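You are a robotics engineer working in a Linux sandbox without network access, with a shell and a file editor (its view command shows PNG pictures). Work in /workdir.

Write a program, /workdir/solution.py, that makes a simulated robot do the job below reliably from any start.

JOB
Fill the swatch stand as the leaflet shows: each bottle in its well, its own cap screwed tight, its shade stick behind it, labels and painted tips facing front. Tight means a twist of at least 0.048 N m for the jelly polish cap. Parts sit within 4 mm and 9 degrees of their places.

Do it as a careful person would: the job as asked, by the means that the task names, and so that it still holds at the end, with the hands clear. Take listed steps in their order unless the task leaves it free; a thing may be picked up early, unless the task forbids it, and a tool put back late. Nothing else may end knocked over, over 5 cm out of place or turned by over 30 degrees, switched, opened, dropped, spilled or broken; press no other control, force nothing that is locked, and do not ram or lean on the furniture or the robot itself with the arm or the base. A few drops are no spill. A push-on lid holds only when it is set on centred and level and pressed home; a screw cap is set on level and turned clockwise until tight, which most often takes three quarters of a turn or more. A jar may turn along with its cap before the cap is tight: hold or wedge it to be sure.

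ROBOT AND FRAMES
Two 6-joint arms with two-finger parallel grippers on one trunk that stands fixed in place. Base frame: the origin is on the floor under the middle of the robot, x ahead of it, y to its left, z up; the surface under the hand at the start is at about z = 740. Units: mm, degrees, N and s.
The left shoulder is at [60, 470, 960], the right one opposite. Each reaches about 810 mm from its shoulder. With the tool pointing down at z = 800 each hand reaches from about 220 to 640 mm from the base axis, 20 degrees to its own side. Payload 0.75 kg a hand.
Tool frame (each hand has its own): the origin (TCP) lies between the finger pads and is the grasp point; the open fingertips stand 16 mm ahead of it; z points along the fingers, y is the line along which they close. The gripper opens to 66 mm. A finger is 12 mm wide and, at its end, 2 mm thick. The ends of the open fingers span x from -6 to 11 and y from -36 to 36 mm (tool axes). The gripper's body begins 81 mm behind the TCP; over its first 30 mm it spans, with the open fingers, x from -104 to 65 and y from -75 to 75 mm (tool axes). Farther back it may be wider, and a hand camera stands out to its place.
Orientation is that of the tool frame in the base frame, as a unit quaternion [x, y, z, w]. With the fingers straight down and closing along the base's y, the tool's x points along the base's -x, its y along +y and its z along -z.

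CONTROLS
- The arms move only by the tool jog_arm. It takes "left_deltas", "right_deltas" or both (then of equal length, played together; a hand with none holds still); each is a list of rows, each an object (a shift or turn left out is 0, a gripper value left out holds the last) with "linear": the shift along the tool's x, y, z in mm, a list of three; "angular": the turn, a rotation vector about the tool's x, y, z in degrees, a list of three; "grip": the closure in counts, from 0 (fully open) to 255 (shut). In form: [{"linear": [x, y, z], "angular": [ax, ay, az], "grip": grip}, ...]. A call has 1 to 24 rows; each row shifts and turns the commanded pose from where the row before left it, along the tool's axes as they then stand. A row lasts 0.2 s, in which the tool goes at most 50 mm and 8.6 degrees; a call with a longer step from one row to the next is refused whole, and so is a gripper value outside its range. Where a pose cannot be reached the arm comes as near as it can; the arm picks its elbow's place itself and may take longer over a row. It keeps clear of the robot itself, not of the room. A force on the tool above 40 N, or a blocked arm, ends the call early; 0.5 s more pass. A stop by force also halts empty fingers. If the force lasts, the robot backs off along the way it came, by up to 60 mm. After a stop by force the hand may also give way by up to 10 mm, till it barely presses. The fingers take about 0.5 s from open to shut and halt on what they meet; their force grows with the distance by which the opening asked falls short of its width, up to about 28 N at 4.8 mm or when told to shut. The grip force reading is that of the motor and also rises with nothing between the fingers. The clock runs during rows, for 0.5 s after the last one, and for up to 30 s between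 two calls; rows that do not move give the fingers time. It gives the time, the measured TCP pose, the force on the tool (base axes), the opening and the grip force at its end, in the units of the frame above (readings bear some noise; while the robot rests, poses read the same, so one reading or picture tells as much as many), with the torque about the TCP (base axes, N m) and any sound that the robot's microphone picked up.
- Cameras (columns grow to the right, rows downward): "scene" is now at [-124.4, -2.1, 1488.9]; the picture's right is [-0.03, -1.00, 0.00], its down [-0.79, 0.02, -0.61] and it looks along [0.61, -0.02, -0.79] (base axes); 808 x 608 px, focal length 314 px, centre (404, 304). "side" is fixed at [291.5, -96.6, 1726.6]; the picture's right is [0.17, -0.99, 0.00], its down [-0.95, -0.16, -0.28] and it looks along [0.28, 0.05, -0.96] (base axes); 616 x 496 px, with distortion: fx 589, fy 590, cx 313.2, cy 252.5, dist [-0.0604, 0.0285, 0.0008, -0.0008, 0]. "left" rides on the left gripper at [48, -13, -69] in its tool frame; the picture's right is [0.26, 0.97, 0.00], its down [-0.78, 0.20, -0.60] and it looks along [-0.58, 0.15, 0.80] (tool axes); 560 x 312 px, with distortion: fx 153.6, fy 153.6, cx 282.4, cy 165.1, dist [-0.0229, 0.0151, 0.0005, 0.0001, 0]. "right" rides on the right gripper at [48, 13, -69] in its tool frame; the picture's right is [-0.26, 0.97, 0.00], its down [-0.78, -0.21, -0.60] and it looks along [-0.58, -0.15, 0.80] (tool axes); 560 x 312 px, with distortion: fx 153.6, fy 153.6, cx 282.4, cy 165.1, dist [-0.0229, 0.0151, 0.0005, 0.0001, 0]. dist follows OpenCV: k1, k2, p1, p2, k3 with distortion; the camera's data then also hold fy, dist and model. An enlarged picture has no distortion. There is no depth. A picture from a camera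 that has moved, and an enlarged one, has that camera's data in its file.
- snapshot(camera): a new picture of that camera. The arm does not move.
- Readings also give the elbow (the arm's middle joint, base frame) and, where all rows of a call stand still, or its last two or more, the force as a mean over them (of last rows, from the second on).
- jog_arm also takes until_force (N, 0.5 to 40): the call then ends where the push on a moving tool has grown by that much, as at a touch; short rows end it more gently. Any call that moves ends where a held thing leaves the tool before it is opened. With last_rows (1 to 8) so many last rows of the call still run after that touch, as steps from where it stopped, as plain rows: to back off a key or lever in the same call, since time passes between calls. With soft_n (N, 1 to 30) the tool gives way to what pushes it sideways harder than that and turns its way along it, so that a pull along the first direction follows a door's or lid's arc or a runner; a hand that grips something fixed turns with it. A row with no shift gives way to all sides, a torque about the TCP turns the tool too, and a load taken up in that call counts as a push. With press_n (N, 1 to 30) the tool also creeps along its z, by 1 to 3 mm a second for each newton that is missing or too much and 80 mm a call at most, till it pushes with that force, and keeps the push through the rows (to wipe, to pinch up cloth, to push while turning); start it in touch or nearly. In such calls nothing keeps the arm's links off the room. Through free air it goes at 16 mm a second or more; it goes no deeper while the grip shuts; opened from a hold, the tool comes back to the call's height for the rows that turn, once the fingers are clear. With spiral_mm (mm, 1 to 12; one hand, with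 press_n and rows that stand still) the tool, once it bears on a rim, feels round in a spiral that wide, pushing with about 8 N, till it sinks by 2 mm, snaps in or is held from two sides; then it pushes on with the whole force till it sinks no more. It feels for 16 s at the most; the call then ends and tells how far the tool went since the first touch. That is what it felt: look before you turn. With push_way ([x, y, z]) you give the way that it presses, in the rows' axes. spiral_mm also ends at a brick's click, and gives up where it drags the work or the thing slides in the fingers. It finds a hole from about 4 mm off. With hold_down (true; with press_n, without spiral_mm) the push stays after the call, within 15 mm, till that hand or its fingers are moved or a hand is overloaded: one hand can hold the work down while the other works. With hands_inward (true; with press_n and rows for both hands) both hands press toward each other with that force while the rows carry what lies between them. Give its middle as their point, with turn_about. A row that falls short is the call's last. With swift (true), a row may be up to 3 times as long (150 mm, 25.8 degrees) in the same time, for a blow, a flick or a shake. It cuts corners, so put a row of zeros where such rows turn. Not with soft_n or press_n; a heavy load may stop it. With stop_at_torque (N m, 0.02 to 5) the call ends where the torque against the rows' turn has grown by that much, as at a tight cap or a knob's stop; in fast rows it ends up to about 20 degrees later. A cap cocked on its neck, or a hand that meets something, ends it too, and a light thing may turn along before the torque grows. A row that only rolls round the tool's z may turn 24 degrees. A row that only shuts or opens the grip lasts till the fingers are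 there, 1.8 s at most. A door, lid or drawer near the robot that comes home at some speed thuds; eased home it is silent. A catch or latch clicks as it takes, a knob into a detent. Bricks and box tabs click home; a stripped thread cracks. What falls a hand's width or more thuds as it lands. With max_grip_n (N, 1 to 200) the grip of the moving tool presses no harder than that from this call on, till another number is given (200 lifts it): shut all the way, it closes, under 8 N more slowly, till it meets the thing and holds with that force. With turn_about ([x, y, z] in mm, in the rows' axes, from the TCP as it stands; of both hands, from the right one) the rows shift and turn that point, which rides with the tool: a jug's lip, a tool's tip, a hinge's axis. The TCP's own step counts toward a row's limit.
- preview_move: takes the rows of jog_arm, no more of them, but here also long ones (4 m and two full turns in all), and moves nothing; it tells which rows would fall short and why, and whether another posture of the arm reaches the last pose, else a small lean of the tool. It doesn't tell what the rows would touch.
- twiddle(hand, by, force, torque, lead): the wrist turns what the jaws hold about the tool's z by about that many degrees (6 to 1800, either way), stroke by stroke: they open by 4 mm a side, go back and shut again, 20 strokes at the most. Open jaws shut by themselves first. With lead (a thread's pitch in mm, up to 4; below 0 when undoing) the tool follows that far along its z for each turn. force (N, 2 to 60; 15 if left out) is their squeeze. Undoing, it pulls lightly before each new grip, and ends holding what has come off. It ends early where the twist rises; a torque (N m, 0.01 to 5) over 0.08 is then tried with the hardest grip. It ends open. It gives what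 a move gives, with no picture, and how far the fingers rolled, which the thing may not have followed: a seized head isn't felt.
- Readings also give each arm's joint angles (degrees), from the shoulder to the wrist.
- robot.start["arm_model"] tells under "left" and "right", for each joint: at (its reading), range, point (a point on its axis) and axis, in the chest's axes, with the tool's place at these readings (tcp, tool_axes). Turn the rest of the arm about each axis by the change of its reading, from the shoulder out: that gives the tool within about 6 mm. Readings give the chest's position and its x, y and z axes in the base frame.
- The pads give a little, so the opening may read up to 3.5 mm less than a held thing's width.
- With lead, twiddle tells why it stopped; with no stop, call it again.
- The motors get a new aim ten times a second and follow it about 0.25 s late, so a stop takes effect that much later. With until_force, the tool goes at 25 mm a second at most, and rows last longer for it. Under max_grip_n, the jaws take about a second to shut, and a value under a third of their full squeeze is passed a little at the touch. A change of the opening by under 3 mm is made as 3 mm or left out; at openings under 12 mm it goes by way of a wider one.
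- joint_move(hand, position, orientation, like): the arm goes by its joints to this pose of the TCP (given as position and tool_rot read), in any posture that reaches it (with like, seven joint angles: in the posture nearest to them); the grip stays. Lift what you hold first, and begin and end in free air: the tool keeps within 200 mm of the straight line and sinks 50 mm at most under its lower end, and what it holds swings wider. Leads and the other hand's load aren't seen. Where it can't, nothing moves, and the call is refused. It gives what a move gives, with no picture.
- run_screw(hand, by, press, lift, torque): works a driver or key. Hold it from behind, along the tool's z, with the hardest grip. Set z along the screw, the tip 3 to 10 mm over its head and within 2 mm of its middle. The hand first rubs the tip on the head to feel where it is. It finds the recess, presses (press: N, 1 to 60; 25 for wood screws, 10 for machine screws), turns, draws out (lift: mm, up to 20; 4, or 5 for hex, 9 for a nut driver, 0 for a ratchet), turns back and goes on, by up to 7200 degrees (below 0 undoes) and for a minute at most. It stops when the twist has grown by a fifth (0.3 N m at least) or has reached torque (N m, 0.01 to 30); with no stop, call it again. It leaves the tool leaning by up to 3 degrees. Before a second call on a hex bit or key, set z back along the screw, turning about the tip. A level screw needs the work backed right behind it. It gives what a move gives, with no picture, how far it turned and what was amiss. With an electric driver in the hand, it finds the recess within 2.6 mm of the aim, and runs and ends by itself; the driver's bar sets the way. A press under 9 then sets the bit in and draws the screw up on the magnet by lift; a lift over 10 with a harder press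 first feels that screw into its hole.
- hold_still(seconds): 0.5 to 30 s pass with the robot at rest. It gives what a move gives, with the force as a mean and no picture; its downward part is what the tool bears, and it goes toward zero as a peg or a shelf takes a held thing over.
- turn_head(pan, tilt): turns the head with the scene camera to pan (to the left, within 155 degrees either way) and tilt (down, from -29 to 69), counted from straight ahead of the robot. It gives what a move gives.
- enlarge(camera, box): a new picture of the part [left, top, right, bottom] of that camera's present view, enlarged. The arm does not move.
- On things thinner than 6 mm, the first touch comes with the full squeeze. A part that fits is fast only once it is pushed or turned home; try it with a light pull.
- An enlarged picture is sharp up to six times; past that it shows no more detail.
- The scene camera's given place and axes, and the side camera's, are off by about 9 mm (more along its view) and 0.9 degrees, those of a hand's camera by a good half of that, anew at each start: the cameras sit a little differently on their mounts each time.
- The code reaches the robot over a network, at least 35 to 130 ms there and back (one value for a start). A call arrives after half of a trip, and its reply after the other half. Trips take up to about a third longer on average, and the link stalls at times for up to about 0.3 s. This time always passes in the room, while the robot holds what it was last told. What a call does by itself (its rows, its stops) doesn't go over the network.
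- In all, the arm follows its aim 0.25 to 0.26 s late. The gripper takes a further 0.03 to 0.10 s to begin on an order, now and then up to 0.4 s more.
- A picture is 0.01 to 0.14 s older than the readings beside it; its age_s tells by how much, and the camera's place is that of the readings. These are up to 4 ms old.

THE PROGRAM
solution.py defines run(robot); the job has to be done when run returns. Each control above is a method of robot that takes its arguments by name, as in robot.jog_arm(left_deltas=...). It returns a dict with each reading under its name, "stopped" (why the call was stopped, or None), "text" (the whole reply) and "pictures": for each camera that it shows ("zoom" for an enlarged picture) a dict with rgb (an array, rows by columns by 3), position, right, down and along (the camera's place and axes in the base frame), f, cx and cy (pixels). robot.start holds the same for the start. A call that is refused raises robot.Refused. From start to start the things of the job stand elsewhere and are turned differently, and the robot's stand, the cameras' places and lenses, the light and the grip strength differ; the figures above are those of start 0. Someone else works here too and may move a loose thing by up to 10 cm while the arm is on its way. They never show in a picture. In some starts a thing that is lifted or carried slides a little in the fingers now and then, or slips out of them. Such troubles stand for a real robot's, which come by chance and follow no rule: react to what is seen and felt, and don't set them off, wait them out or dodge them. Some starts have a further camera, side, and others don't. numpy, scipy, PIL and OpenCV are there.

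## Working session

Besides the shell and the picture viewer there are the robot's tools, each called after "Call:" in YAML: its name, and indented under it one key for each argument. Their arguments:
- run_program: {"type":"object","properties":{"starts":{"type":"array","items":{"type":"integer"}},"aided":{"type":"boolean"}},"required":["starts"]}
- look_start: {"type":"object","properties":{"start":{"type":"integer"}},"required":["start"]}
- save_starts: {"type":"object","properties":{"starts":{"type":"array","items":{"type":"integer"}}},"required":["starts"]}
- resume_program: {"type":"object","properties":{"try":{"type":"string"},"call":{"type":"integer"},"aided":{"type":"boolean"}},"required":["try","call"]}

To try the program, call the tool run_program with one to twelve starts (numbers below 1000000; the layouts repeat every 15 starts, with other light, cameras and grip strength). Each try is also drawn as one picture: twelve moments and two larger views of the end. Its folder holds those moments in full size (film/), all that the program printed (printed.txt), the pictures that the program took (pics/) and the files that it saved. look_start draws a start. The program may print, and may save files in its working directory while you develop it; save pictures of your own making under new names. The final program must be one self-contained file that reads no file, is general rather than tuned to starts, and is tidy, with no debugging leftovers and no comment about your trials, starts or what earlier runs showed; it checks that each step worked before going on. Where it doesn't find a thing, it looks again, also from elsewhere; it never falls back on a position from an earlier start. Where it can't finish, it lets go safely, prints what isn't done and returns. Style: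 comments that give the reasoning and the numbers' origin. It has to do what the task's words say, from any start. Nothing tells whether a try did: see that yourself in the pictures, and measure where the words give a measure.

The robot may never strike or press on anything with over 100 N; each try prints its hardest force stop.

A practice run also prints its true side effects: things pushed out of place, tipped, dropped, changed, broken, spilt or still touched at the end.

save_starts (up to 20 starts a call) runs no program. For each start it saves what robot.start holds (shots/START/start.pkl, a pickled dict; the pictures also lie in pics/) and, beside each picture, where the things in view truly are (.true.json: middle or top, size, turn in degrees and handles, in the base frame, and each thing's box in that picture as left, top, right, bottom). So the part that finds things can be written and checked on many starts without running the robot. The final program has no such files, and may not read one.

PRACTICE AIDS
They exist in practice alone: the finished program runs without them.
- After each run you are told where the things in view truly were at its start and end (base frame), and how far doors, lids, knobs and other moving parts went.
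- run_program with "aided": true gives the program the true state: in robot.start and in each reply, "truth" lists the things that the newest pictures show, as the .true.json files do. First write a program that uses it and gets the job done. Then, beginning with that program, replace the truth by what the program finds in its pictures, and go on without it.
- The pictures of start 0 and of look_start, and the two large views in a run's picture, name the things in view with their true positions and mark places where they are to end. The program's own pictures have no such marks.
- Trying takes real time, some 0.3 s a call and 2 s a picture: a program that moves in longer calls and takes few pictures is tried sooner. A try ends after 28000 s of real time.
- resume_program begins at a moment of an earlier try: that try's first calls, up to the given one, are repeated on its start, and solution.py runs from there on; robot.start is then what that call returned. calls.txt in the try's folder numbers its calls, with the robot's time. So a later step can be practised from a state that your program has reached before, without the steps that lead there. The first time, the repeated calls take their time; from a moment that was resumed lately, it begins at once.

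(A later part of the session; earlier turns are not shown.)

Call:
run_program:
  starts: [120,123,128,131]
  aided: true

```text
start 120: the program ran to its end; ended at 9286 s after 5414 calls; force stops 0; side effects: sw stick on the floor; picture: runs/016_start120/film.png
truly, at the start (base frame, mm): jelly polish bottle middle [523.0, 187.0, 768.0], turned -90.0 degrees; shade stick middle [616.0, -243.0, 800.0], turned -90.0 degrees; jelly polish bottle middle [473.0, 142.0, 768.0], turned -90.0 degrees; shade stick middle [616.0, 190.0, 800.0], turned -90.0 degrees; jelly polish bottle middle [523.0, 232.0, 768.0], turned -90.0 degrees; shade stick middle [616.0, -329.0, 800.0], turned -90.0 degrees; jelly polish bottle middle [487.0, 225.0, 768.0], turned -157.0 degrees; shade stick middle [616.0, 233.0, 800.0], turned -90.0 degrees; jelly polish bottle middle [523.0, 142.0, 768.0], turned -90.0 degrees; shade stick middle [616.0, 147.0, 800.0], turned -90.0 degrees; jelly polish bottle middle [473.0, 187.0, 768.0], turned -90.0 degrees; shade stick middle [616.0, -286.0, 800.0], turned -90.0 degrees; jelly polish cap middle [473.0, -328.0, 782.0], turned -90.0 degrees; jelly polish cap middle [523.0, -283.0, 782.0], turned -90.0 degrees; jelly polish cap middle [473.0, -238.0, 782.0], turned -90.0 degrees; jelly polish cap middle [523.0, -328.0, 782.0], turned -90.0 degrees
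truly, at the end (base frame, mm): jelly polish bottle middle [524.0, 63.0, 779.0], turned -88.0 degrees; shade stick middle [439.0, -80.0, 748.0], turned -124.0 degrees; jelly polish bottle middle [525.0, 17.0, 779.0], turned -90.0 degrees; shade stick middle [443.0, 40.0, 749.0], turned 115.0 degrees; jelly polish bottle middle [526.0, -30.0, 779.0], turned -90.0 degrees; shade stick middle [426.0, -52.0, 747.0], turned -132.0 degrees; jelly polish bottle middle [528.0, -75.0, 779.0], turned -88.0 degrees; shade stick middle [319.0, 1768.0, 1.0], turned -3.0 degrees; jelly polish bottle middle [529.0, -121.0, 779.0], turned -87.0 degrees; shade stick middle [440.0, 84.0, 749.0], turned 115.0 degrees; jelly polish bottle middle [531.0, -167.0, 779.0], turned -87.0 degrees; shade stick middle [572.0, -165.0, 804.0], turned -88.0 degrees; jelly polish cap middle [524.0, 63.0, 794.0], turned 62.0 degrees; jelly polish cap middle [525.0, 17.0, 794.0], turned 31.0 degrees; jelly polish cap middle [526.0, -30.0, 798.0], turned -165.0 degrees; jelly polish cap middle [528.0, -75.0, 794.0], turned 65.0 degrees
ot in sight.
Trying again, since bottle 06 Reef is not in sight.
Trying again, since there is no way to bring stick 01 Snow to its place.
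Trying again, since there is no way to bring stick 01 Snow to its place.
Trying again, since there is no way to bring stick 01 Snow to its place.
Trying again, since there is no way to bring stick 01 Snow to its place.
Trying again, since there is no way to bring stick 01 Snow to its place.
Trying again, since there is no way to bring stick 01 Snow to its place.
Trying again, since there is no way to bring stick 02 Coral to its place.
Trying again, since there is no way to bring stick 02 Coral to its place.
Trying again, since there is no way to bring stick 02 Coral to its place.
Trying again, since there is no way to bring stick 02 Coral to its place.
Trying again, since there is no way to bring stick 02 Coral to its place.
Trying again, since there is no way to bring stick 02 Coral to its place.
Trying again, since there is no way to bring stick 03 Ice to its place.
Trying again, since there is no way to bring stick 03 Ice to its place.
Trying again, since there is no way to bring stick 03 Ice to its place.
Trying again, since there is no way to bring stick 03 Ice to its place.
Trying again, since there is no way to bring stick 03 Ice to its place.
Trying again, since there is no way to bring stick 03 Ice to its place.
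Trying again, since there is no way to bring stick 04 Blush to its place.
Trying again, since stick 04 Blush is not in sight.
Trying again, since there is no way to bring stick 04 Blush to its place.
Trying again, since there is no way to bring stick 04 Blush to its place.
Trying again, since there is no way to bring stick 04 Blush to its place.
Trying again, since there is no way to bring stick 04 Blush to its place.
Trying again, since there is no way to bring stick 05 Dusk to its place.
Trying again, since there is no way to bring stick 05 Dusk to its place.
Trying again, since there is no way to bring stick 05 Dusk to its place.
Trying again, since there is no way to bring stick 05 Dusk to its place.
Trying again, since there is no way to bring stick 05 Dusk to its place.
Trying again, since there is no way to bring stick 05 Dusk to its place.
Not done: bottle 01 Snow, bottle 02 Coral, bottle 03 Ice, bottle 04 Blush, bottle 05 Dusk, bottle 06 Reef, cap 01 Snow, cap 02 Coral, cap 03 Ice, cap 04 Blush, cap 05 Dusk, cap 06 Reef, stick 01 Snow, stick 02 Coral, stick 03 Ice, stick 04 Blush, stick 05 Dusk

start 123: the program ran to its end; ended at 7064 s after 3807 calls; force stops 1, the hardest at 40 N; side effects: none; picture: runs/016_start123/film.png
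truly, at the start (base frame, mm): jelly polish bottle middle [573.0, 187.0, 768.0], turned -90.0 degrees; shade stick middle [666.0, -243.0, 800.0], turned -90.0 degrees; jelly polish bottle middle [523.0, 142.0, 768.0], turned -90.0 degrees; shade stick middle [666.0, 190.0, 800.0], turned -90.0 degrees; jelly polish bottle middle [573.0, 232.0, 768.0], turned -90.0 degrees; shade stick middle [666.0, -329.0, 800.0], turned -90.0 degrees; jelly polish bottle middle [523.0, 232.0, 768.0], turned -90.0 degrees; shade stick middle [666.0, 233.0, 800.0], turned -90.0 degrees; jelly polish bottle middle [573.0, 142.0, 768.0], turned -90.0 degrees; shade stick middle [666.0, 147.0, 800.0], turned -90.0 degrees; jelly polish bottle middle [523.0, 187.0, 768.0], turned -90.0 degrees; shade stick middle [666.0, -286.0, 800.0], turned -90.0 degrees; jelly polish cap middle [523.0, -328.0, 782.0], turned -90.0 degrees; jelly polish cap middle [573.0, -283.0, 782.0], turned -90.0 degrees; jelly polish cap middle [523.0, -238.0, 782.0], turned -90.0 degrees; jelly polish cap middle [573.0, -328.0, 782.0], turned -90.0 degrees
truly, at the end (base frame, mm): jelly polish bottle middle [554.0, 87.0, 780.0], turned 169.0 degrees; shade stick middle [603.0, 80.0, 804.0], turned -89.0 degrees; jelly polish bottle middle [563.0, 33.0, 779.0], turned -89.0 degrees; shade stick middle [608.0, 38.0, 804.0], turned -89.0 degrees; jelly polish bottle middle [563.0, -13.0, 779.0], turned -90.0 degrees; shade stick middle [483.0, 18.0, 749.0], turned 114.0 degrees; jelly polish bottle middle [564.0, -59.0, 779.0], turned -90.0 degrees; shade stick middle [683.0, -68.0, 749.0], turned -67.0 degrees; jelly polish bottle middle [565.0, -105.0, 779.0], turned -91.0 degrees; shade stick middle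 [293.0, 407.0, 741.0], turned -90.0 degrees; jelly polish bottle middle [566.0, -151.0, 779.0], turned -89.0 degrees; shade stick middle [682.0, -164.0, 748.0], turned 32.0 degrees; jelly polish cap middle [557.0, 102.0, 781.0], turned -12.0 degrees; jelly polish cap middle [431.0, -450.0, 748.0], turned -119.0 degrees; jelly polish cap middle [563.0, -13.0, 794.0], turned 52.0 degrees; jelly polish cap middle [564.0, -59.0, 794.0], turned 107.0 degrees
no way to bring bottle 04 Blush to its place.
Trying again, since there is no way to bring bottle 04 Blush to its place.
Trying again, since there is no way to bring bottle 04 Blush to its place.
Trying again, since there is no way to bring bottle 05 Dusk to its place.
Trying again, since there is no way to bring bottle 05 Dusk to its place.
Trying again, since there is no way to bring bottle 05 Dusk to its place.
Trying again, since there is no way to bring bottle 05 Dusk to its place.
Trying again, since there is no way to bring bottle 05 Dusk to its place.
Trying again, since there is no way to bring bottle 05 Dusk to its place.
Trying again, since there is no way to bring bottle 06 Reef to its place.
Trying again, since there is no way to bring bottle 06 Reef to its place.
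Trying again, since there is no way to bring cap 01 Snow to its place.
Trying again, since the right arm was stopped: stopped in row 9 (right hand): the force on the tool passed its limit at 40 N (the readings are from after the stop); the commanded pose is now the measured one.
Trying again, since cap 01 Snow is not where it was thought to be.
Trying again, since cap 01 Snow is not where it was thought to be.
Trying again, since cap 01 Snow is not where it was thought to be.
Trying again, since cap 01 Snow is not where it was thought to be.
Trying again, since there is no way to bring cap 02 Coral to its place.
Trying again, since there is no way to bring cap 02 Coral to its place.
Trying again, since there is no way to bring cap 02 Coral to its place.
Trying again, since there is no way to bring cap 02 Coral to its place.
Trying again, since there is no way to bring cap 02 Coral to its place.
Trying again, since there is no way to bring cap 02 Coral to its place.
Trying again, since there is no way to bring cap 03 Ice to its place.
Trying again, since there is no way to bring cap 03 Ice to its place.
Trying again, since there is no way to bring cap 03 Ice to its place.
Trying again, since there is no way to bring cap 03 Ice to its place.
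Trying again, since there is no way to bring cap 03 Ice to its place.
Trying again, since there is no way to bring cap 03 Ice to its place.
Trying again, since the fingers shut to 0 mm on stick 02 Coral, not to 11.
Stopped, since the kit is not in sight.
Not done: bottle 04 Blush, bottle 05 Dusk, bottle 06 Reef, cap 01 Snow, cap 02 Coral, cap 03 Ice, cap 04 Blush, cap 05 Dusk, cap 06 Reef, stick 03 Ice, stick 04 Blush, stick 05 Dusk, stick 06 Reef

start 128: the program ran to its end; ended at 9631 s after 5228 calls; force stops 0; side effects: sw stick is still touched; picture: runs/016_start128/film.png
truly, at the start (base frame, mm): jelly polish bottle middle [523.0, 187.0, 768.0], turned -90.0 degrees; shade stick middle [616.0, -243.0, 800.0], turned -90.0 degrees; jelly polish bottle middle [482.0, 126.0, 768.0], turned 61.0 degrees; shade stick middle [616.0, 190.0, 800.0], turned -90.0 degrees; jelly polish bottle middle [523.0, 232.0, 768.0], turned -90.0 degrees; shade stick middle [616.0, -329.0, 800.0], turned -90.0 degrees; jelly polish bottle middle [473.0, 232.0, 768.0], turned -90.0 degrees; shade stick middle [616.0, 233.0, 800.0], turned -90.0 degrees; jelly polish bottle middle [523.0, 142.0, 768.0], turned -90.0 degrees; shade stick middle [616.0, 147.0, 800.0], turned -90.0 degrees; jelly polish bottle middle [473.0, 187.0, 768.0], turned -90.0 degrees; shade stick middle [616.0, -286.0, 800.0], turned -90.0 degrees; jelly polish cap middle [473.0, -328.0, 782.0], turned -90.0 degrees; jelly polish cap middle [523.0, -283.0, 782.0], turned -90.0 degrees; jelly polish cap middle [473.0, -238.0, 782.0], turned -90.0 degrees; jelly polish cap middle [542.0, -387.0, 749.0], turned 90.0 degrees
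truly, at the end (base frame, mm): jelly polish bottle middle [528.0, 64.0, 779.0], turned -89.0 degrees; shade stick middle [255.0, 399.0, 980.0], turned -90.0 degrees; jelly polish bottle middle [528.0, 19.0, 779.0], turned -90.0 degrees; shade stick middle [229.0, 378.0, 741.0], turned -87.0 degrees; jelly polish bottle middle [529.0, -28.0, 779.0], turned -89.0 degrees; shade stick middle [620.0, -332.0, 800.0], turned -90.0 degrees; jelly polish bottle middle [530.0, -74.0, 779.0], turned -86.0 degrees; shade stick middle [571.0, -73.0, 804.0], turned -89.0 degrees; jelly polish bottle middle [531.0, -119.0, 779.0], turned -88.0 degrees; shade stick middle [572.0, -119.0, 804.0], turned -89.0 degrees; jelly polish bottle middle [532.0, -166.0, 779.0], turned -89.0 degrees; shade stick middle [620.0, -281.0, 800.0], turned -90.0 degrees; jelly polish cap middle [528.0, 64.0, 794.0], turned 63.0 degrees; jelly polish cap middle [528.0, 19.0, 794.0], turned 45.0 degrees; jelly polish cap middle [529.0, -28.0, 794.0], turned 60.0 degrees; jelly polish cap middle [530.0, -74.0, 794.0], turned 151.0 degrees
Trying again, since there is no way to bring cap 05 Dusk to its place.
Trying again, since there is no way to bring cap 05 Dusk to its place.
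Trying again, since there is no way to bring cap 05 Dusk to its place.
Trying again, since cap 06 Reef is not where it was thought to be.
Trying again, since cap 06 Reef is not where it was thought to be.
Trying again, since cap 06 Reef is not where it was thought to be.
Trying again, since cap 06 Reef is not where it was thought to be.
Trying again, since cap 06 Reef is not where it was thought to be.
Trying again, since cap 06 Reef is not where it was thought to be.
Trying again, since stick 01 Snow does not go all the way down.
Trying again, since stick 01 Snow does not go in.
Trying again, since there is no way to bring stick 01 Snow to its place.
Trying again, since stick 01 Snow does not go in.
Trying again, since there is no way to bring stick 01 Snow to its place.
Trying again, since there is no way to bring stick 02 Coral to its place.
Trying again, since there is no way to bring stick 02 Coral to its place.
Trying again, since there is no way to bring stick 02 Coral to its place.
Trying again, since there is no way to bring stick 02 Coral to its place.
Trying again, since there is no way to bring stick 02 Coral to its place.
Trying again, since there is no way to bring stick 02 Coral to its place.
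Trying again, since there is no way to bring stick 03 Ice to its place.
Trying again, since there is no way to bring stick 03 Ice to its place.
Trying again, since there is no way to bring stick 03 Ice to its place.
Trying again, since there is no way to bring stick 03 Ice to its place.
Trying again, since there is no way to bring stick 03 Ice to its place.
Trying again, since there is no way to bring stick 03 Ice to its place.
Trying again, since there is no way to bring stick 06 Reef to its place.
Trying again, since there is no way to bring stick 06 Reef to its place.
Trying again, since there is no way to bring stick 06 Reef to its place.
Trying again, since there is no way to bring stick 06 Reef to its place.
Trying again, since there is no way to bring stick 06 Reef to its place.
Trying again, since there is no way to bring stick 06 Reef to its place.
Not done: bottle 01 Snow, bottle 02 Coral, bottle 03 Ice, bottle 04 Blush, bottle 05 Dusk, bottle 06 Reef, cap 01 Snow, cap 02 Coral, cap 03 Ice, cap 04 Blush, cap 05 Dusk, cap 06 Reef, stick 01 Snow, stick 02 Coral, stick 03 Ice, stick 04 Blush, stick 06 Reef

start 131: the program ran to its end; ended at 1400 s after 896 calls; force stops 1, the hardest at 47 N; side effects: sw bottle is still touched; sw cap is still touched; picture: runs/016_start131/film.png
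truly, at the start (base frame, mm): jelly polish bottle middle [523.0, 137.0, 768.0], turned -90.0 degrees; shade stick middle [616.0, -293.0, 800.0], turned -90.0 degrees; jelly polish bottle middle [473.0, 92.0, 768.0], turned -90.0 degrees; shade stick middle [616.0, 140.0, 800.0], turned -90.0 degrees; jelly polish bottle middle [541.0, 198.0, 768.0], turned 12.0 degrees; shade stick middle [616.0, -379.0, 800.0], turned -90.0 degrees; jelly polish bottle middle [473.0, 182.0, 768.0], turned -90.0 degrees; shade stick middle [616.0, 183.0, 800.0], turned -90.0 degrees; jelly polish bottle middle [523.0, 92.0, 768.0], turned -90.0 degrees; shade stick middle [616.0, 97.0, 800.0], turned -90.0 degrees; jelly polish bottle middle [473.0, 137.0, 768.0], turned -90.0 degrees; shade stick middle [616.0, -336.0, 800.0], turned -90.0 degrees; jelly polish cap middle [473.0, -378.0, 782.0], turned -90.0 degrees; jelly polish cap middle [523.0, -333.0, 782.0], turned -90.0 degrees; jelly polish cap middle [473.0, -288.0, 782.0], turned -90.0 degrees; jelly polish cap middle [523.0, -378.0, 782.0], turned -90.0 degrees
truly, at the end (base frame, mm): jelly polish bottle middle [544.0, 21.0, 779.0], turned -93.0 degrees; shade stick middle [615.0, -293.0, 800.0], turned -90.0 degrees; jelly polish bottle middle [168.0, -452.0, 910.0], turned -89.0 degrees; shade stick middle [615.0, 140.0, 800.0], turned -90.0 degrees; jelly polish bottle middle [541.0, -72.0, 779.0], turned -93.0 degrees; shade stick middle [615.0, -379.0, 800.0], turned -90.0 degrees; jelly polish bottle middle [539.0, -117.0, 779.0], turned -92.0 degrees; shade stick middle [615.0, 183.0, 800.0], turned -90.0 degrees; jelly polish bottle middle [537.0, -163.0, 779.0], turned -92.0 degrees; shade stick middle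 [615.0, 97.0, 800.0], turned -90.0 degrees; jelly polish bottle middle [535.0, -210.0, 779.0], turned -90.0 degrees; shade stick middle [615.0, -336.0, 800.0], turned -90.0 degrees; jelly polish cap middle [544.0, 21.0, 794.0], turned 44.0 degrees; jelly polish cap middle [182.0, -447.0, 921.0], turned 164.0 degrees; jelly polish cap middle [473.0, -288.0, 782.0], turned -90.0 degrees; jelly polish cap middle [523.0, -378.0, 782.0], turned -90.0 degrees
Trying again, since cap 02 Coral is not where it was thought to be.
Trying again, since the right arm was stopped: stopped in row 16 (right hand): the arm was blocked; the commanded pose is now the measured one.
Stopped, since the right arm was stopped: stopped in row 9 (right hand): the force on the tool passed its limit at 47 N (the readings are from after the stop); the commanded pose is now the measured one.
Not done: bottle 01 Snow, bottle 03 Ice, bottle 04 Blush, bottle 05 Dusk, cap 01 Snow, cap 02 Coral, cap 03 Ice, cap 04 Blush, cap 05 Dusk, cap 06 Reef, stick 01 Snow, stick 02 Coral, stick 03 Ice, stick 04 Blush, stick 05 Dusk, stick 06 Reef
```

```bash
cd /workdir; for k in 120 123 128 131; do tail -1 runs/016_start$k/out.txt; done; du -sh runs; df -h . | tail -1; head -75 runs/016_start120/out.txt | cut -c1-215
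```

```text
END #5414 clock 9257 real 13266 cpu 4457 pics 2388
END #3807 clock 7064 real 9736 cpu 2654 pics 1107
END #5228 clock 9580 real 13547 cpu 3889 pics 1974
END #896 clock 1400 real 1468 cpu 60 pics 181
11G	runs
/dev/vda        252G   12G   70G  15% /
FIND #7 [0, 1, 2] b1:9[-11 235 -24   0   0  -4] b2:10[-61 190 -24   0   0  -2] b3:7[-11 280 -24   0   0  -1] b4:10[-47 273 -24   0   0 110] b5:9[-10 190 -24   0   0  -3] b6:9[-61 235 -24   0   0   1] c1:9 c2:10 c3:9
mount left True [ -0.4   1.6   0.  -11.7   2.    5.9]
  cal 3 0.84 [  0.9  -4.1  -3.6  17.  -11.5   8.1] bias [ 0.1 -0.3 -0.6 -3.1 -1.8 -2.5]
  cal 4 0.86 [-0.  -0.5  0.3 -0.8  0.6 -2.1] bias [ 0.1 -0.2 -1.3 -3.2 -1.3 -2.2]
  cal 5 0.88 [-0.7  0.3  0.2 -0.6  0.8 -0.9] bias [ 0.1 -0.5 -0.8 -3.1 -1.4 -2.1]
  cal 6 0.83 [ 0.4 -0.2 -0.1  1.7  1.4 -0.4] bias [ 0.1 -0.3 -1.2 -3.2 -1.2 -1.9]
mount right True [ 0.7  1.4  0.1 -3.9 -0.7  1.2]
  cal 7 0.86 [ 1.9 -0.4 -4.5 15.3 -7.   4.1] bias [-0.1 -0.2 -0.4  0.8 -0.5  3.8]
  cal 8 0.90 [-0.5 -0.3 -0.5  0.9 -3.3 -0.5] bias [-0.2 -0.5 -0.9  1.3  0.2  2.5]
  cal 9 0.94 [ 0.9  0.2 -0.3 -1.1  0.2  0.8] bias [-0.2 -0.5 -0.9  1.6  0.2  2.6]
  cal 10 0.90 [-0.3 -0.   0.1 -0.3 -0.4  0.2] bias [-0.2 -0.4 -1.   1.5  0.2  2.5]
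TAKE bottle 01 Snow  #39 clock 71 real 74 cpu 16
 plan left tilt 20 res 27 [-11. 235. -24.   0.   0.  -4.]  cpu 0.1
  see 11 #42 kit 0.68 1.2 0.88 d [-0.   0.1  4.2 -0.3 -0.1  0.7] at [-10.9 235.1 -23.4   0.2   0.1   0. ] TRUE-est [ 0.3 -0.1 -0.6] y-90.0 t0
  see 12 #47 kit 0.87 1.3 0.89 d [-0.2 -0.1 -0.8 -0.2  0.1  0.1] at [-11.1 235.2 -23.3   0.    0.3  -0.8] TRUE-est [ 0.6 -0.3 -0.7] y-90.0 t0
  see 13 #52 kit 0.84 1.3 0.87 d [-0.  -0.1  1.2 -0.3  0.3 -0.2] at [-11.4 235.5 -23.5  -0.    0.3   0.4] TRUE-est [ 0.9 -0.6 -0.5] y-90.0 t0
  shut 21.40 21.20
  held 14 #56 kit 0.86 0.9 0.92 d [ 0.2 -0.1 -0.1  0.6  0.1  0.4] at [-11.2 235.4  -1.2   0.1  -0.    0.1] TRUE-est [ 0.6 -0.4 -0.8] y-90.0 t0
PUT bottle 01 Snow {'regrip': False} #56 clock 92 real 92 cpu 17
 plan left tilt 20 res 20 [  0. 115. -13.   0.   0.   0.] final cpu 0.1
  held 15 #58 kit 0.71 2.5 0.90 d [ 0.3  0.2 -0.2  0.8 -1.2 -1.9] at [  1.4 114.4  16.7   0.2  -0.5  -0.1] TRUE-est [-0.  -0.2  0.3] y-90.0 t1
  held 16 #63 kit 0.76 1.0 0.90 d [-0.   0.   0.3 -0.4  0.3 -0.8] at [ -0.3 115.2   3.2   0.3  -0.3   0.7] TRUE-est [-0.3 -0.1 -0.2] y-90.0 t0
  press [0.  0.1 0.4 0.7 0.1 1.3] z -4.7
  held 17 #65 kit 0.76 1.0 0.92 d [ 0.1  0.1  0.1 -0.4  0.3 -0.9] at [  0.3 115.4  -5.6   0.1  -0.1   0.5] TRUE-est [ 0.1  0.6 -0.4] y-90.0 t1
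  press [ 0.  -0.3  0.2  1.7 -0.4  4.3] z -11.7
  see 18 #69 kit 0.74 0.7 0.98 d [-0.1  1.6 -0.9  0.6 -0.2  0.6] at [  0.6 114.8 -12.4   1.6   0.   -0.9] TRUE-est [ 0.4  0.2 -0.5] y-90.0 t0
TAKE bottle 02 Coral  #70 clock 110 real 116 cpu 18
 plan left tilt 36 res 17 [-61. 190. -24.  -0.   0.  -2.]  cpu 0.1
  see 19 #72 kit 0.67 1.8 1.00 d [ 0.3  0.1  2.3  0.2 -0.1  0.1] at [-60.6 190.  -24.    0.   -0.3   0.3] TRUE-est [0.1 0.1 0. ] y-90.0 t0
  see 20 #75 kit 0.76 1.2 1.00 d [ 0.   0.   1.  -0.1  0.1  0.1] at [-60.7 190.1 -23.9   0.   -0.3   1.3] TRUE-est [ 0.2  0.  -0.1] y-90.0 t0
  see 21 #82 kit 0.74 1.0 0.82 d [ 0.   0.   1.  -0.2 -0.3 -0.1] at [-60.9 189.8 -23.9   0.1  -0.3   2.2] TRUE-est [ 0.4  0.3 -0.1] y-90.0 t0
  shut 21.40 21.30
  held 22 #87 kit 0.85 0.6 0.82 d [-0.6 -0.4 -0.7  0.8  0.7  0.9] at [-57.8 187.9   8.2  -0.7   0.7   1.6] TRUE-est [ 0.5  0.8 -0.2] y-90.0 t1
PUT bottle 02 Coral {'regrip': False} #87 clock 133 real 134 cpu 18
 plan left tilt 35 res 17 [  0.  69. -13.   0.   0.   0.] final cpu 0.1
  held 23 #89 kit 0.77 2.7 0.77 d [-0.1  0.5 -0.2 -0.6 -0.7 -2.7] at [-1.4 66.2 13.3  0.8  0.1 -0.5] TRUE-est [-0.4 -0.3  0.7] y-92.0 t1
  held 24 #96 kit 0.76 1.3 0.77 d [-0.3  0.2  0.  -0.1  0.3 -1.1] at [-0.7 69.6 -2.3  0.3  0.1 -0.1] TRUE-est [0.  0.4 0.3] y-91.0 t0
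  held 25 #103 kit 0.75 1.3 0.78 d [-0.   0.6 -0.2 -0.2  0.1 -1.3] at [ 1.5 66.3  7.8  0.6  0.3 -0.2] TRUE-est [-0.2 -0.4  0.2] y-91.0 t0
  held 26 #110 kit 0.75 1.3 0.75 d [-0.1  0.2 -0.1  0.   0.  -1.3] at [-0.5 69.2  2.   0.8 -0.3  0.1] TRUE-est [-0.3 -0.1  1. ] y-91.0 t1
  press [-0.  -0.2  0.1  0.6 -0.3  0.4] z -5.6
  held 27 #112 kit 0.81 1.4 0.70/0.79 d [-0.   0.  -0.1  0.1  0.  -1.4] at [ 0.7 68.7 -7.  -0.2  0.1  0. ] TRUE-est [-1.2  0.2  0. ] y-91.0 t2
  press [-0.5 -0.4  0.3  0.9 -0.7  5. ] z -11.0
  see 28 #116 kit 0.75 1.7 1.00 d [-0.2  1.  -1.1  0.  -0.1  0.3] at [  0.   68.9 -12.7   1.    0.2  -1.1] TRUE-est [ 0.1  0.1 -0.3] y-91.0 t0
TAKE bottle 03 Ice  #117 clock 167 real 178 cpu 19
 plan left tilt 28 res 14 [-11. 280. -24.  -0.   0.  -1.]  cpu 0.1
  see 29 #119 kit 0.99 1.3 0.86 d [ 0.3  0.  -0.4 -0.1 -0.   0.2] at [-10.8 280.1 -23.8  -0.   -0.2  -1. ] TRUE-est [ 0.3 -0.1 -0.2] y-90.0 t0
  see 30 #122 kit 1.00 1.2 0.83 d [ 0.1 -0.   0.8 -0.1 -0.   0.1] at [-10.9 280.1 -23.7  -0.   -0.3  -0.2] TRUE-est [ 0.4 -0.  -0.3] y-90.0 t0
  see 31 #130 kit 0.90 1.0 0.80 d [ 0.   0.   1.   0.8  0.3 -0.1] at [-10.1 280.4 -23.9  -0.   -0.3   0.8] TRUE-est [-0.4 -0.3 -0.1] y-90.0 t0
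  shut 21.40 21.00
  held 32 #134 kit 0.89 1.3 0.87 d [-0.9  0.5 -0.2  0.3 -0.1 -0.9] at [ -9.1 278.9   8.3   0.1   0.9   0.3] TRUE-est [-0.5 -0.2  0.7] y-90.0 t0
PUT bottle 03 Ice {'regrip': False} #134 clock 189 real 195 cpu 20
 plan left tilt 28 res 22 [-66.  18. -24.   0.   0. -15.]  cpu 0.1
  held 33 #136 kit 0.79 1.5 0.40/0.79 d [-0.2 -0.7 -0.3 -1.5  0.2 -3. ] at [-67.1  20.3 -11.8  -0.6  -0.5 -15.4] TRUE-est [ 0.8 -0.1 -0.2] y-106.0 t1
  held 34 #143 kit 0.71 1.4 0.87 d [ 0.2  0.3  0.1 -0.2  0.3 -1.4] at [-66.6  20.2 -23.5   0.3  -0.4 -14.8] TRUE-est [0.  0.9 0.5] y-105.0 t1
  held 35 #146 kit 0.71 1.2 0.81 d [ 0.1  0.2 -0.   0.5  0.5 -0.9] at [-64.5  18.6 -18.5   0.4  -0.4 -15. ] TRUE-est [-0.1  0.5  0.5] y-105.0 t1
  held 36 #148 kit 0.64 0.9 0.76 d [ 0.1  0.2  0.   0.3  0.4 -0.8] at [-66.2  18.6 -19.5   0.6  -0.6 -14.9] TRUE-est [0.4 0.6 0.5] y-105.0 t1
  press [-0.2 -0.4  0.2  1.8  0.2  2.8] z -23.2
  see 37 #152 kit 0.84 1.1 0.96 d [ 0.3  0.   0.1 -0.2  0.6  0.1] at [-64.3  18.9 -23.9  -0.3  -0.1 -14.8] TRUE-est [ 0.9  0.1 -0.1] y-105.0 t0
TAKE bottle 03 Ice  #153 clock 212 real 221 cpu 21
 plan right tilt 36 res 28 [-64.  19. -24.  -0.  -0. -15.]  cpu 0.1
  see 38 #159 kit 0.78 0.9 1.00 d [-0.   0.   0.6 -0.1  0.5 -0. ] at [-64.4  19.5 -23.9  -0.3  -0.1 -14.2] TRUE-est [ 1.  -0.4 -0.1] y-105.0 t0
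  see 39 #164 kit 0.80 0.8 0.88 d [-0.  -0.1 -1.3 -0.1 -0.  -0.5] at [-64.5  19.4 -24.3  -0.4  -0.1 -15.4] TRUE-est [ 1.1 -0.4  0.3] y-105.0 t0
  see 40 #167 kit 0.88 0.6 0.70 d [-0.   0.   0.4  0.2  0.6  0. ] at [-64.3  20.  -24.3  -0.4  -0.  -15.1] TRUE-est [ 0.9 -1.   0.3] y-105.0 t0
  shut 21.40 20.90
  held 41 #172 kit 0.83 0.4 0.65/0.67 d [-0.3  0.6  0.2 -0.6 -0.5  0.1] at [-65.4  18.9  -1.2   0.5   0.7 -14.4] TRUE-est [ 0.7 -1.2  0.2] y-104.0 t0
PUT bottle 03 Ice {'regrip': False} #172 clock 241 real 242 cpu 21
 plan right tilt 37 res 23 [  0.  23. -13.   0.   0.   0.] final cpu 0.1
  held 42 #174 kit 0.82 1.0 0.74 d [-0.1  0.  -0.4  0.1  1.  -0.1] at [-0.1 24.1 21.9  0.1 -0.3 -0.7] TRUE-est [ 0.6  0.  -0.9] y-90.0 t1
  held 43 #181 kit 0.78 0.7 0.68/0.70 d [ 0.1  0.2  0.  -0.7 -0.   0.1] at [-0.9 22.7  2.8  0.9  0.2  0.1] TRUE-est [ 1.1 -0.8 -0.8] y-89.0 t1
  held 44 #184 kit 0.77 0.6 0.59/0.73 d [ 0.6  2.1  0.5 -0.   0.1 -0.5] at [ 0.3 23.1  2.6  2.1 -0.3  0.8] TRUE-est [-0.5 -0.   0.4] y-89.0 t1
  press [-0.1 -0.1  0.1  0.5 -0.7 -1.8] z -7.8
  held 45 #186 kit 0.70 1.0 0.66/0.65 d [ 0.2  1.6  0.3 -1.3  0.2 -0. ] at [-0.8 22.5 -7.9  1.5 -0.2  0.4] TRUE-est [-0.2 -0.5 -0.1] y-90.0 t3
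  press [ 0.2 -0.3  0.3  0.9  0.3  3.1] z -12.9
  see 46 #190 kit 0.77 0.5 0.70 d [0.  0.9 0.9 0.2 0.1 0.2] at [  0.2  23.1 -12.8   0.9  -0.    0.9] TRUE-est [ 1.  -0.  -0.2] y-90.0 t0
TAKE bottle 04 Blush  #191 clock 263 real 268 cpu 22
```

```bash
cd /workdir; for k in 120 123 128 131; do echo "== $k"; grep -n "^TAKE\|^PUT\|^TIGHTEN\|PRINT\|!!" runs/016_start$k/out.txt | awk '{ if ($0 ~ /PRINT|!!/) print; else {split($1,a,":"); printf "%s:%s%s%s ", a[1], substr(a[2],1,2), substr($2,1,1), $3} }' | cut -c1-700 | head -9; done
```

```text
== 120
12:TAb01 19:PUb01 27:TAb02 34:PUb02 44:TAb03 51:PUb03 59:TAb03 66:PUb03 75:TAb04 78:TAb04 85:PUb04 92:TAb04 99:PUb04 107:TAb05 114:PUb05 121:TAb05 128:PUb05 139:TAb06 146:PUb06 152:TAb06 159:PUb06 167:TAc01 174:PUc01 191:TIc01 201:TAc02 208:PUc02 229:TIc02 239:TAc03 246:PUc03 262:   !! 771 jog_arm None ['right hand out of reach, approached as far as the arm can: row 5 (row 5: joint 2 at its end (1 is at the shoulder); short by 5.0 mm and 0.0 degrees)']
264:TIc03 267:PRINT Trying again, since cap 03 Ice is not where it was thought to be.
271:TAc03 272:PRINT Trying again, since there is no way to bring cap 03 Ice to its place.
276:TAc03 282:PRINT Trying again, since the fingers shut to 9 mm on cap 03 Ice, not to 16.
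287:PRINT Trying again, since cap 03 Ice is not in sight.
292:PRINT Trying again, since cap 03 Ice is not in sight.
297:PRINT Trying again, since cap 03 Ice is not in sight.
302:TAs01 309:PUs01 318:TAs01 321:TAs01 328:PUs01 357:PRINT Trying again, since stick 01 Snow does not go in.
362:PUs01 393:PRINT Trying again, since stick 01 Snow does not go in.
== 123
12:TAb01 19:PUb01 30:TAb02 37:PUb02 48:TAb03 55:PUb03 61:TAb03 68:PUb03 78:TAb04 85:PUb04 92:TAb04 99:PUb04 110:TAb05 117:PUb05 123:TAb05 130:PUb05 139:TAb06 146:PUb06 152:TAb06 159:PUb06 168:TAc01 175:PUc01 200:TIc01 221:TAc02 228:PUc02 233:   !! 718 jog_arm None ['right hand out of reach, approached as far as the arm can: row 7 (row 7: joint 2 at its end (1 is at the shoulder); short by 6.0 mm and 1.0 degrees)']
236:PRINT Trying again, since cap 02 Coral does not show in the right hand.
240:PUc02 241:PRINT Trying again, since there is no way to bring cap 02 Coral to its place.
245:PUc02 246:PRINT Trying again, since there is no way to bring cap 02 Coral to its place.
250:PUc02 251:PRINT Trying again, since there is no way to bring cap 02 Coral to its place.
255:PUc02 256:PRINT Trying again, since there is no way to bring cap 02 Coral to its place.
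260:PUc02 261:PRINT Trying again, since there is no way to bring cap 02 Coral to its place.
265:TAc03 267:   !! 769 jog_arm None ['heard: thud']
270:PRINT Trying again, since cap 03 Ice is not where it was thought to be.
== 128
12:TAb01 19:PUb01 29:TAb02 36:PUb02 44:TAb02 51:PUb02 59:TAb03 66:PUb03 72:TAb03 79:PUb03 87:TAb04 94:PUb04 100:TAb04 107:PUb04 116:TAb05 123:PUb05 129:TAb05 136:PUb05 145:TAb06 152:PUb06 158:TAb06 165:PUb06 174:TAc01 181:PUc01 197:TIc01 207:TAc02 214:PUc02 226:TIc02 236:TAc03 243:PUc03 260:TIc03 270:PRINT Trying again, since cap 03 Ice is not where it was thought to be.
274:TIc03 278:PRINT Trying again, since cap 03 Ice is not where it was thought to be.
282:TIc03 289:PRINT Trying again, since cap 03 Ice is not where it was thought to be.
293:TIc03 300:PRINT Trying again, since cap 03 Ice is not where it was thought to be.
304:TAc03 305:PRINT Trying again, since there is no way to bring cap 03 Ice to its place.
309:TAc03 310:PRINT Trying again, since there is no way to bring cap 03 Ice to its place.
314:TAc04 321:PUc04 341:TIc04 351:TAc05 358:PUc05 369:TIc05 378:TAc06 385:PUc06 397:TIc06 406:TAs01 413:PUs01 422:TAs01 429:PUs01 446:PRINT Trying again, since stick 01 Snow does not go all the way down.
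451:PUs01 461:PRINT Trying again, since stick 01 Snow does not go all the way down.
465:PUs01 471:TAs01 478:PUs01 487:TAs01 494:PUs01 501:TAs01 508:PUs01 517:TAs01 524:PUs01 530:TAs02 537:PUs02 547:PRINT Trying again, since stick 02 Coral does not go all the way down.
== 131
12:TAb01 19:PUb01 31:TAb02 38:PUb02 45:TAb02 52:PUb02 66:TAb03 73:PUb03 82:TAb03 89:PUb03 99:TAb04 106:PUb04 112:TAb04 119:PUb04 130:TAb05 137:PUb05 144:TAb05 151:PUb05 162:TAb06 169:PUb06 175:TAb06 182:PUb06 188:TAb06 195:PUb06 203:TAc01 210:PUc01 231:TIc01 241:TAc02 248:PUc02 262:PRINT Trying again, since cap 02 Coral is not where it was thought to be.
266:TAc02 273:PUc02 276:   !! 809 jog_arm None ['right hand out of reach, approached as far as the arm can: row 4 (row 4: joint 2 at its end (1 is at the shoulder); short by 6.0 mm and 0.0 degrees)']
280:   !! 830 jog_arm None ['right hand out of reach, approached as far as the arm can: row 2 (row 2: the arm is stretched; short by 12.0 mm and 1.0 degrees)']
282:   !! 832 jog_arm None ['right hand out of reach, approached as far as the arm can: row 1 (row 1: the arm is stretched; short by 20.0 mm and 1.0 degrees)']
285:   !! 834 jog_arm None ['right hand out of reach, approached as far as the arm can: row 1 (row 1: the arm is stretched; short by 21.0 mm and 1.0 degrees)']
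286:   !! 836 jog_arm None ['right hand out of reach, approached as far as the arm can: row 2 (row 2: the arm is stretched; short by 21.0 mm and 2.0 degrees)']
289:   !! 857 jog_arm None ['right hand out of reach, approached as far as the arm can: row 2 (row 2: the arm is stretched; short by 21.0 mm and 2.0 degrees)']
290:   !! 858 jog_arm None ['right hand out of reach, approached as far as the arm can: row 10 (row 10: the arm is stretched; short by 8.0 mm and 1.0 degrees)']
291:   !! 860 jog_arm None ['right hand out of reach, approached as far as the arm can: row 23 (row 23: the arm is stretched; short by 25.0 mm and 3.0 degrees)']
```

```bash
cd /workdir; awk '/^TAKE cap 01/{f=1} f' runs/016_start131/out.txt | cut -c1-190 | head -90
```

```text
TAKE cap 01 Snow  #533 clock 733 real 732 cpu 34
 plan right tilt 36 res 24 [ -61. -280.    6.   -1.    0.   60.]  cpu 0.0
  see 122 #537 kit 0.71 1.6 0.94 d [ 2.  -0.5 -0.5  0.6 -3.4 -0.8] at [ -60.  -283.8    5.    -1.2   -1.6   -0.7] TRUE-est [-0.4  3.9  0.8] y-90.0 t0
  see 123 #540 kit 0.71 1.5 0.94 d [-0.   0.4 -0.1 -0.2  0.2  0.1] at [ -60.2 -283.6    5.1   -0.8   -1.6   -0.8] TRUE-est [-0.2  3.7  0.6] y-90.0 t0
  see 124 #543 kit 0.67 1.2 0.87 d [-0.1 -0.  -0.   0.   0.2  0.1] at [ -60.2 -283.5    5.2   -0.8   -1.5   -0.8] TRUE-est [-0.3  3.6  0.5] y-90.0 t0
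  shut 15.30 20.90
  held 125 #547 kit 0.73 0.8 0.83 d [-1.6  0.1 -0.   1.4 -1.3  1. ] at [ -58.9 -281.9   45.5   -0.8   -0.4   -0. ] TRUE-est [0.5 4.  0.2] y-88.0 t1
PUT cap 01 Snow {'regrip': False} #547 clock 756 real 751 cpu 34
 plan right tilt 38 res 17 [  0. 115.  20.   0.   0. -45.] final cpu 0.0
  held 126 #550 kit 0.78 1.3 0.76 d [ 0.3  0.   0.  -0.3  1.  -1. ] at [ -0.2 119.1  59.5  -0.6   0.1 -44.1] TRUE-est [ 2.7 -0.1  0.2] y-132.0 t1
  held 127 #557 kit 0.82 1.2 0.75 d [ 0.2 -0.1 -0.   0.1  0.  -1.2] at [ -0.  113.7  50.9  -0.3  -0.1 -45.6] TRUE-est [ 1.5  0.3 -0.2] y-134.0 t2
  held 128 #564 kit 0.84 0.8 0.77 d [ 0.1 -0.1  0.  -0.3  0.1 -0.7] at [ -1.8 113.9  53.1  -0.3   0.2 -45. ] TRUE-est [2.3 0.1 0.6] y-133.0 t2
  held 129 #571 kit 0.85 1.2 0.78 d [-0.  -0.2  0.1 -0.1  0.2 -1.1] at [ -0.1 114.3  49.7  -0.1   0.1 -44.8] TRUE-est [ 1.6 -0.3  0. ] y-133.0 t2
  held 130 #578 kit 0.83 0.8 0.78 d [-0.1 -0.1  0.  -0.3 -0.1 -0.7] at [ -0.7 112.6  50.1   0.4   0.8 -45. ] TRUE-est [2.2 0.3 0.6] y-133.0 t3
  press [-0.3  0.3 -0.1 -0.  -0.8 -7.5] z 37.5
  held 131 #580 kit 0.85 0.6 0.81 d [-0.1  0.1 -0.  -0.3  0.  -0.5] at [  0.2 113.9  37.    0.4   0.4 -45.1] TRUE-est [1.3 0.1 0.7] y-133.0 t3
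  held 132 #587 kit 0.86 0.5 0.89 d [-0.  -0.   0.1 -0.3 -0.1 -0.4] at [  0.7 116.2  32.1  -0.2  -0.1 -44.6] TRUE-est [ 1.9 -0.1  0.6] y-133.0 t2
  held 133 #594 kit 0.87 0.8 0.86 d [-0.1 -0.1  0.  -0.5  0.  -0.6] at [  0.  115.3  33.2  -0.1   0.2 -44.6] TRUE-est [1.5 0.7 0.5] y-133.0 t2
  held 134 #599 kit 0.88 1.1 0.88 d [-0.2 -0.1  0.  -0.6  0.2 -0.8] at [  0.1 114.7  28.7   0.3   0.2 -45.1] TRUE-est [1.4 0.2 0. ] y-133.0 t2
  press [ 0.5 -0.3 -0.1  2.   1.5  6.5] z 27.5
  held 135 #601 kit 0.88 0.8 0.85 d [-0.1 -0.   0.  -0.5  0.2 -0.5] at [  2.  116.3  27.   -0.3  -0.4 -45.1] TRUE-est [ 1.6  0.7 -0.3] y-133.0 t1
  held 136 #609 kit 0.87 0.5 0.82 d [-0.2 -0.  -0.   0.2 -0.2 -0.4] at [  1.3 114.8  30.   -0.3  -0.6 -45.1] TRUE-est [ 2.2  0.3 -0.3] y-133.0 t1
  held 137 #616 kit 0.88 0.8 0.82 d [-0.1 -0.  -0.  -0.6  0.2 -0.6] at [  1.1 115.8  32.9   0.2  -0.  -45.5] TRUE-est [ 2.4  0.2 -0.2] y-134.0 t2
  held 138 #620 kit 0.88 0.6 0.83 d [-0.   0.1 -0.  -0.4  0.2 -0.4] at [  0.  114.9  29.7   0.    0.  -44.8] TRUE-est [ 1.5  0.1 -0. ] y-133.0 t1
  press [ 0.1 -0.5  0.   1.2  0.4  1.2] z 22.2
  held 139 #622 kit 0.87 1.0 0.83 d [-0.1 -0.   0.  -0.4  0.2 -0.8] at [  1.3 115.3  21.4  -0.6  -0.1 -44.9] TRUE-est [2.2 0.7 0.3] y-133.0 t1
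  press [ 0.4 -0.5 -0.   1.8  1.4  5.2] z 22.2
  see 140 #627 kit 0.85 1.6 0.97 d [ 0.1 -1.4 -0.  -1.2 -0.1 -0.8] at [  1.6 115.6  21.4  -1.7  -0.2 -55.3] TRUE-est [2.  0.4 0.3] y-143.0 t0
TIGHTEN cap 01 Snow  #628 clock 850 real 883 cpu 37
 strokes left tilt 36 (np.int64(10), 100)
  see 141 #634 kit 0.84 1.8 0.93 d [ 0.1  0.2  0.2 -0.9 -0.   0.3] at [  0.7 115.6  21.8  -1.5  -0.2 -55.1] TRUE-est [ 2.9  0.5 -0.1] y-143.0 t0
  see 142 #639 kit 0.86 1.0 0.88 d [-0.   0.3  0.1  0.1  0.1  0. ] at [  0.9 115.6  21.8  -1.2  -0.2 -54.9] TRUE-est [ 2.7  0.4 -0.1] y-143.0 t0
  twist 0.005 #654 15.30 15.70 [  2.8 116.3  38.3]
  twist -0.069 #662 15.30 15.20 [  2.6 116.5  37.5]
  twist -0.034 #672 15.60 14.90 [  2.7 117.   36.7]
  twist 0.144 #679 15.60 14.20 [  2.9 115.1  37.2]
  twist 0.158 #687 15.60 14.40 [  2.8 115.2  37.7]
  see 143 #690 kit 0.66 1.7 0.92 d [-0.5 -0.   0.5  0.1  1.4 -0.6] at [  0.9 117.1  17.4  -1.2   0.3 -54.4] TRUE-est [ 1.7 -1.1  0.3] y46.0 t0
TAKE cap 02 Coral  #691 clock 982 real 1073 cpu 38
 plan right tilt 28 res 35 [ -10. -236.    6.   -0.    0.   74.]  cpu 0.0
  see 144 #695 kit 0.80 1.0 1.00 d [ 1.2 -0.5  0.6  0.1 -1.4 -0.7] at [  -9.8 -236.9    5.2   -0.9   -0.9   -0.5] TRUE-est [-0.6  2.   0.5] y-90.0 t0
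  see 145 #703 kit 0.80 0.7 1.00 d [-0.3  0.2 -0.  -0.   1.   0.4] at [  -9.8 -235.9    5.6   -0.6   -0.6   -0.5] TRUE-est [-0.6  0.9  0.1] y-90.0 t0
  see 146 #710 kit 0.81 1.5 0.99 d [-0.1  0.  -0.  -0.   0.1  0.2] at [  -9.9 -235.8    5.8   -0.6   -0.5   -0.5] TRUE-est [-0.6  0.8 -0.1] y-90.0 t0
  shut 15.30 20.60
  held 147 #716 kit 0.85 0.5 0.81 d [ 0.5  0.  -0.   0.1 -0.4  1.3] at [ -10.  -237.2   42.2   -0.4   -1.    -0.5] TRUE-est [ 0.5  1.3 -0.5] y-90.0 t1
PUT cap 02 Coral {'regrip': False} #716 clock 1020 real 1099 cpu 39
 plan right tilt 27 res 20 [  0.  69.  20.   0.   0. -60.] final cpu 0.0
  held 148 #719 kit 0.79 1.4 0.83 d [ 0.2 -0.  -0.1  0.6  0.8 -1.2] at [  3.7  64.8  59.4  -1.4   1.2 -60.5] TRUE-est [1.9 0.1 0.3] y-150.0 t1
  held 149 #726 kit 0.81 1.0 0.80 d [ 0.3 -0.   0.3 -0.5 -0.4 -0.6] at [  2.5  68.4  53.7  -0.2  -0.2 -59.4] TRUE-est [ 2.   0.6 -0. ] y-150.0 t1
  held 150 #733 kit 0.80 1.2 0.80 d [ 0.1  0.2  0.1 -0.9 -0.2 -0.8] at [  0.4  69.7  53.1  -0.1   0.5 -59.9] TRUE-est [2.1 0.3 0.6] y-150.0 t1
  held 151 #740 kit 0.80 0.5 0.78 d [ 0.2 -0.   0.1 -0.1  0.1 -0.4] at [  0.1  70.4  53.2   0.   -0.3 -60.1] TRUE-est [1.4 0.7 0.5] y-151.0 t1
  held 152 #747 kit 0.81 1.2 0.81 d [ 0.2 -0.1  0.1 -1.   0.2 -0.5] at [  0.8  68.1  53.2   0.5  -0.  -60.3] TRUE-est [1.7 0.9 0.5] y-151.0 t2
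  press [-0.2  0.1 -0.2  0.3 -2.7 -2.1] z 42.9
  held 153 #749 kit 0.79 0.9 0.76 d [-0.2  0.1  0.1 -0.7  0.1 -0.6] at [  1.3  67.1  42.3   0.2   0.4 -60.1] TRUE-est [2.2 0.9 0.4] y-151.0 t1
  held 154 #755 kit 0.82 0.7 0.79 d [-0.2  0.  -0.  -0.6 -0.2 -0.5] at [  1.2  69.6  31.2  -0.2  -0.1 -60.5] TRUE-est [ 1.3  0.4 -0.5] y-151.0 t1
  press [-0.1 -0.2 -0.  -0.1 -0.9  1.1] z 22.1
  held 155 #757 kit 0.84 0.8 0.65/0.63 d [-0.2  0.   0.  -0.5 -0.2 -0.6] at [  1.   68.7  21.4  -0.1   0.4 -60. ] TRUE-est [1.5 0.2 0.3] y-150.0 t1
  press [ 0.2 -0.5  0.   1.8  0.3  4.8] z 21.8
  see 156 #762 kit 0.25 3.3 0.15 d [0. 0. 0. 0. 0. 0.] at [  7.4  68.7  24.1  -0.8  -0.1 -80.3] TRUE-est [ 1.1  3.3 -2.4] y-170.0 t0
PRINT Trying again, since cap 02 Coral is not where it was thought to be.
RECOVER  #762 clock 1076 real 1160 cpu 40
LOOK_ROUND  #767 clock 1083 real 1164 cpu 40
FIND #773 [157, 158, 159] b1:6[ 25 120   0   0   0  88] b2:6 b3:5[-5 28  0  0  0 -7] b4:9[  2 -19 -12   5   1   0] b5:10[  1 -66 -13   3   2  -1] b6:10 c1:5[-15 103   8   4 100   1] c2:7[  6
TAKE cap 02 Coral  #773 clock 1090 real 1188 cpu 56
 plan right tilt 29 res 16 [ 6. 72. 24. -1. -0. 11.]  cpu 0.0
  see 160 #777 kit 0.57 3.1 0.73 d [-0.1 -0.1  0.9 -1.2 -0.5 -0.4] at [  4.8  72.   23.6  -1.    0.  -78.2] TRUE-est [ 3.7  0.  -1.9] y-170.0 t0
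  see 161 #785 kit 0.52 1.4 0.77 d [-0.1 -0.   1.7 -0.6  0.3 -0.4] at [  4.3  72.3  23.2  -1.    0.1 -76.5] TRUE-est [ 4.3 -0.3 -1.5] y-170.0 t0
  see 162 #792 kit 0.47 1.2 0.73 d [ 0.  -0.1  1.1 -0.2 -0.1 -0.7] at [  4.1  72.2  22.5  -1.1   0.  -75.4] TRUE-est [ 4.5 -0.2 -0.8] y-170.0 t0
  shut 15.30 21.50
  held 163 #801 kit 0.54 0.7 0.48/0.57/0.30 d [-0.2 -9.4 -0.5  2.6  0.8  1.5] at [  6.   74.2  61.3 -10.3   0.1 -75.9] TRUE-est [ 3.2 -0.2 -2.5] y-170.0 t1
PUT cap 02 Coral {'regrip': False} #801 clock 1143 real 1219 cpu 57
 plan right tilt 19 res 5 [  0.  69.  20.   0.   0. -60.] final cpu 0.0
  held 164 #803 kit 0.42 2.9 0.53/0.51/0.54 d [ 0.5 -0.8  0.2 -3.2 -0.7  0.5] at [-11.7  58.   36.8   1.9   2.1 -59.8] TRUE-est [ 4.  -0.2 -2.1] y-154.0 t13
   !! 809 jog_arm None ['right hand out of reach, approached as far as the arm can: row 4 (row 4: joint 2 at its end (1 is at the shoulder); short by 6.0 mm and 0.0 degrees)']
  held 165 #810 kit 0.20 0.5 0.52/0.56/0.43 d [-0.1 -0.3 -0.1 -0.7 -0.3  0.1] at [ -1.3  70.4  79.3  -2.   -1.7 -60.2] TRUE-est [  3.   -1.2 -20.6] y-154.0 t11
  held 166 #817 kit 0.27 7.3 0.57/0.53/0.52 d [-0.4  0.4 -0.1 -1.6 -1.1 -7. ] at [ -0.8  70.1  51.1  -1.1  -0.8 -60.3] TRUE-est [9.4 5.  6.6] y-155.0 t8
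  held 167 #824 kit 0.66 2.8 0.60/0.62/0.60 d [-0.3 -0.2  1.6 -2.8 -1.  -0.2] at [  1.8  73.1  52.9  -2.3  -1.6 -58.7] TRUE-est [ 7.9  2.1 -1.2] y-155.0 t9
   !! 830 jog_arm None ['right hand out of reach, approached as far as the arm can: row 2 (row 2: the arm is stretched; short by 12.0 mm and 1.0 degrees)']
  held 168 #831 kit 0.25 3.2 0.50/0.54/0.52 d [ 0.1 -0.3 -0.  -0.7 -0.2  3.3] at [ -5.3  64.   77.2  -0.9  -0.5 -60.2] TRUE-est [ 5.9  1.  -7.5] y-156.0 t11
   !! 832 jog_arm None ['right hand out of reach, approached as far as the arm can: row 1 (row 1: the arm is stretched; short by 20.0 mm and 1.0 degrees)']
  press [ 2.  -2.6 -0.4 -5.8 -8.1 65.5] z 110.5
  held 169 #833 kit 0.14 0.8 0.50/0.56/0.51 d [-0.2  0.1  0.2 -0.6 -0.5 -0.2] at [ -4.1  64.4 110.2  -2.5  -1.8 -60.2] TRUE-est [  3.8  -1.3 -25.5] y-156.0 t12
   !! 834 jog_arm None ['right hand out of reach, approached as far as the arm can: row 1 (row 1: the arm is stretched; short by 21.0 mm and 1.0 degrees)']
   !! 836 jog_arm None ['right hand out of reach, approached as far as the arm can: row 2 (row 2: the arm is stretched; short by 21.0 mm and 2.0 degrees)']
  held 170 #845 kit 0.61 2.3 0.57/0.52/0.49 d [ 0.5 -0.6 -0.7  2.5 -0.4  0.8] at [ 13.4  80.2 196.5 -11.6 -10.1 -60.4] TRUE-est [ 4.9  1.5 -3.7] y-156.0 t7
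  held 171 #856 kit 0.57 0.8 0.59/0.57/0.58 d [ 0.1 -0.  -0.3 -0.1 -0.5  0.5] at [  1.6  71.9 140.5  -6.   -5.  -60.2] TRUE-est [ 3.4  0.4 -3.8] y-155.0 t6
   !! 857 jog_arm None ['right hand out of reach, approached as far as the arm can: row 2 (row 2: the arm is stretched; short by 21.0 mm and 2.0 degrees)']
   !! 858 jog_arm None ['right hand out of reach, approached as far as the arm can: row 10 (row 10: the arm is stretched; short by 8.0 mm and 1.0 degrees)']
   !! 860 jog_arm None ['right hand out of reach, approached as far as the arm can: row 23 (row 23: the arm is stretched; short by 25.0 mm and 3.0 degrees)']
   !! 867 jog_arm None ['right hand out of reach, approached as far as the arm can: row 5 (row 5: the arm is stretched; short by 9.0 mm and 1.0 degrees)']
```

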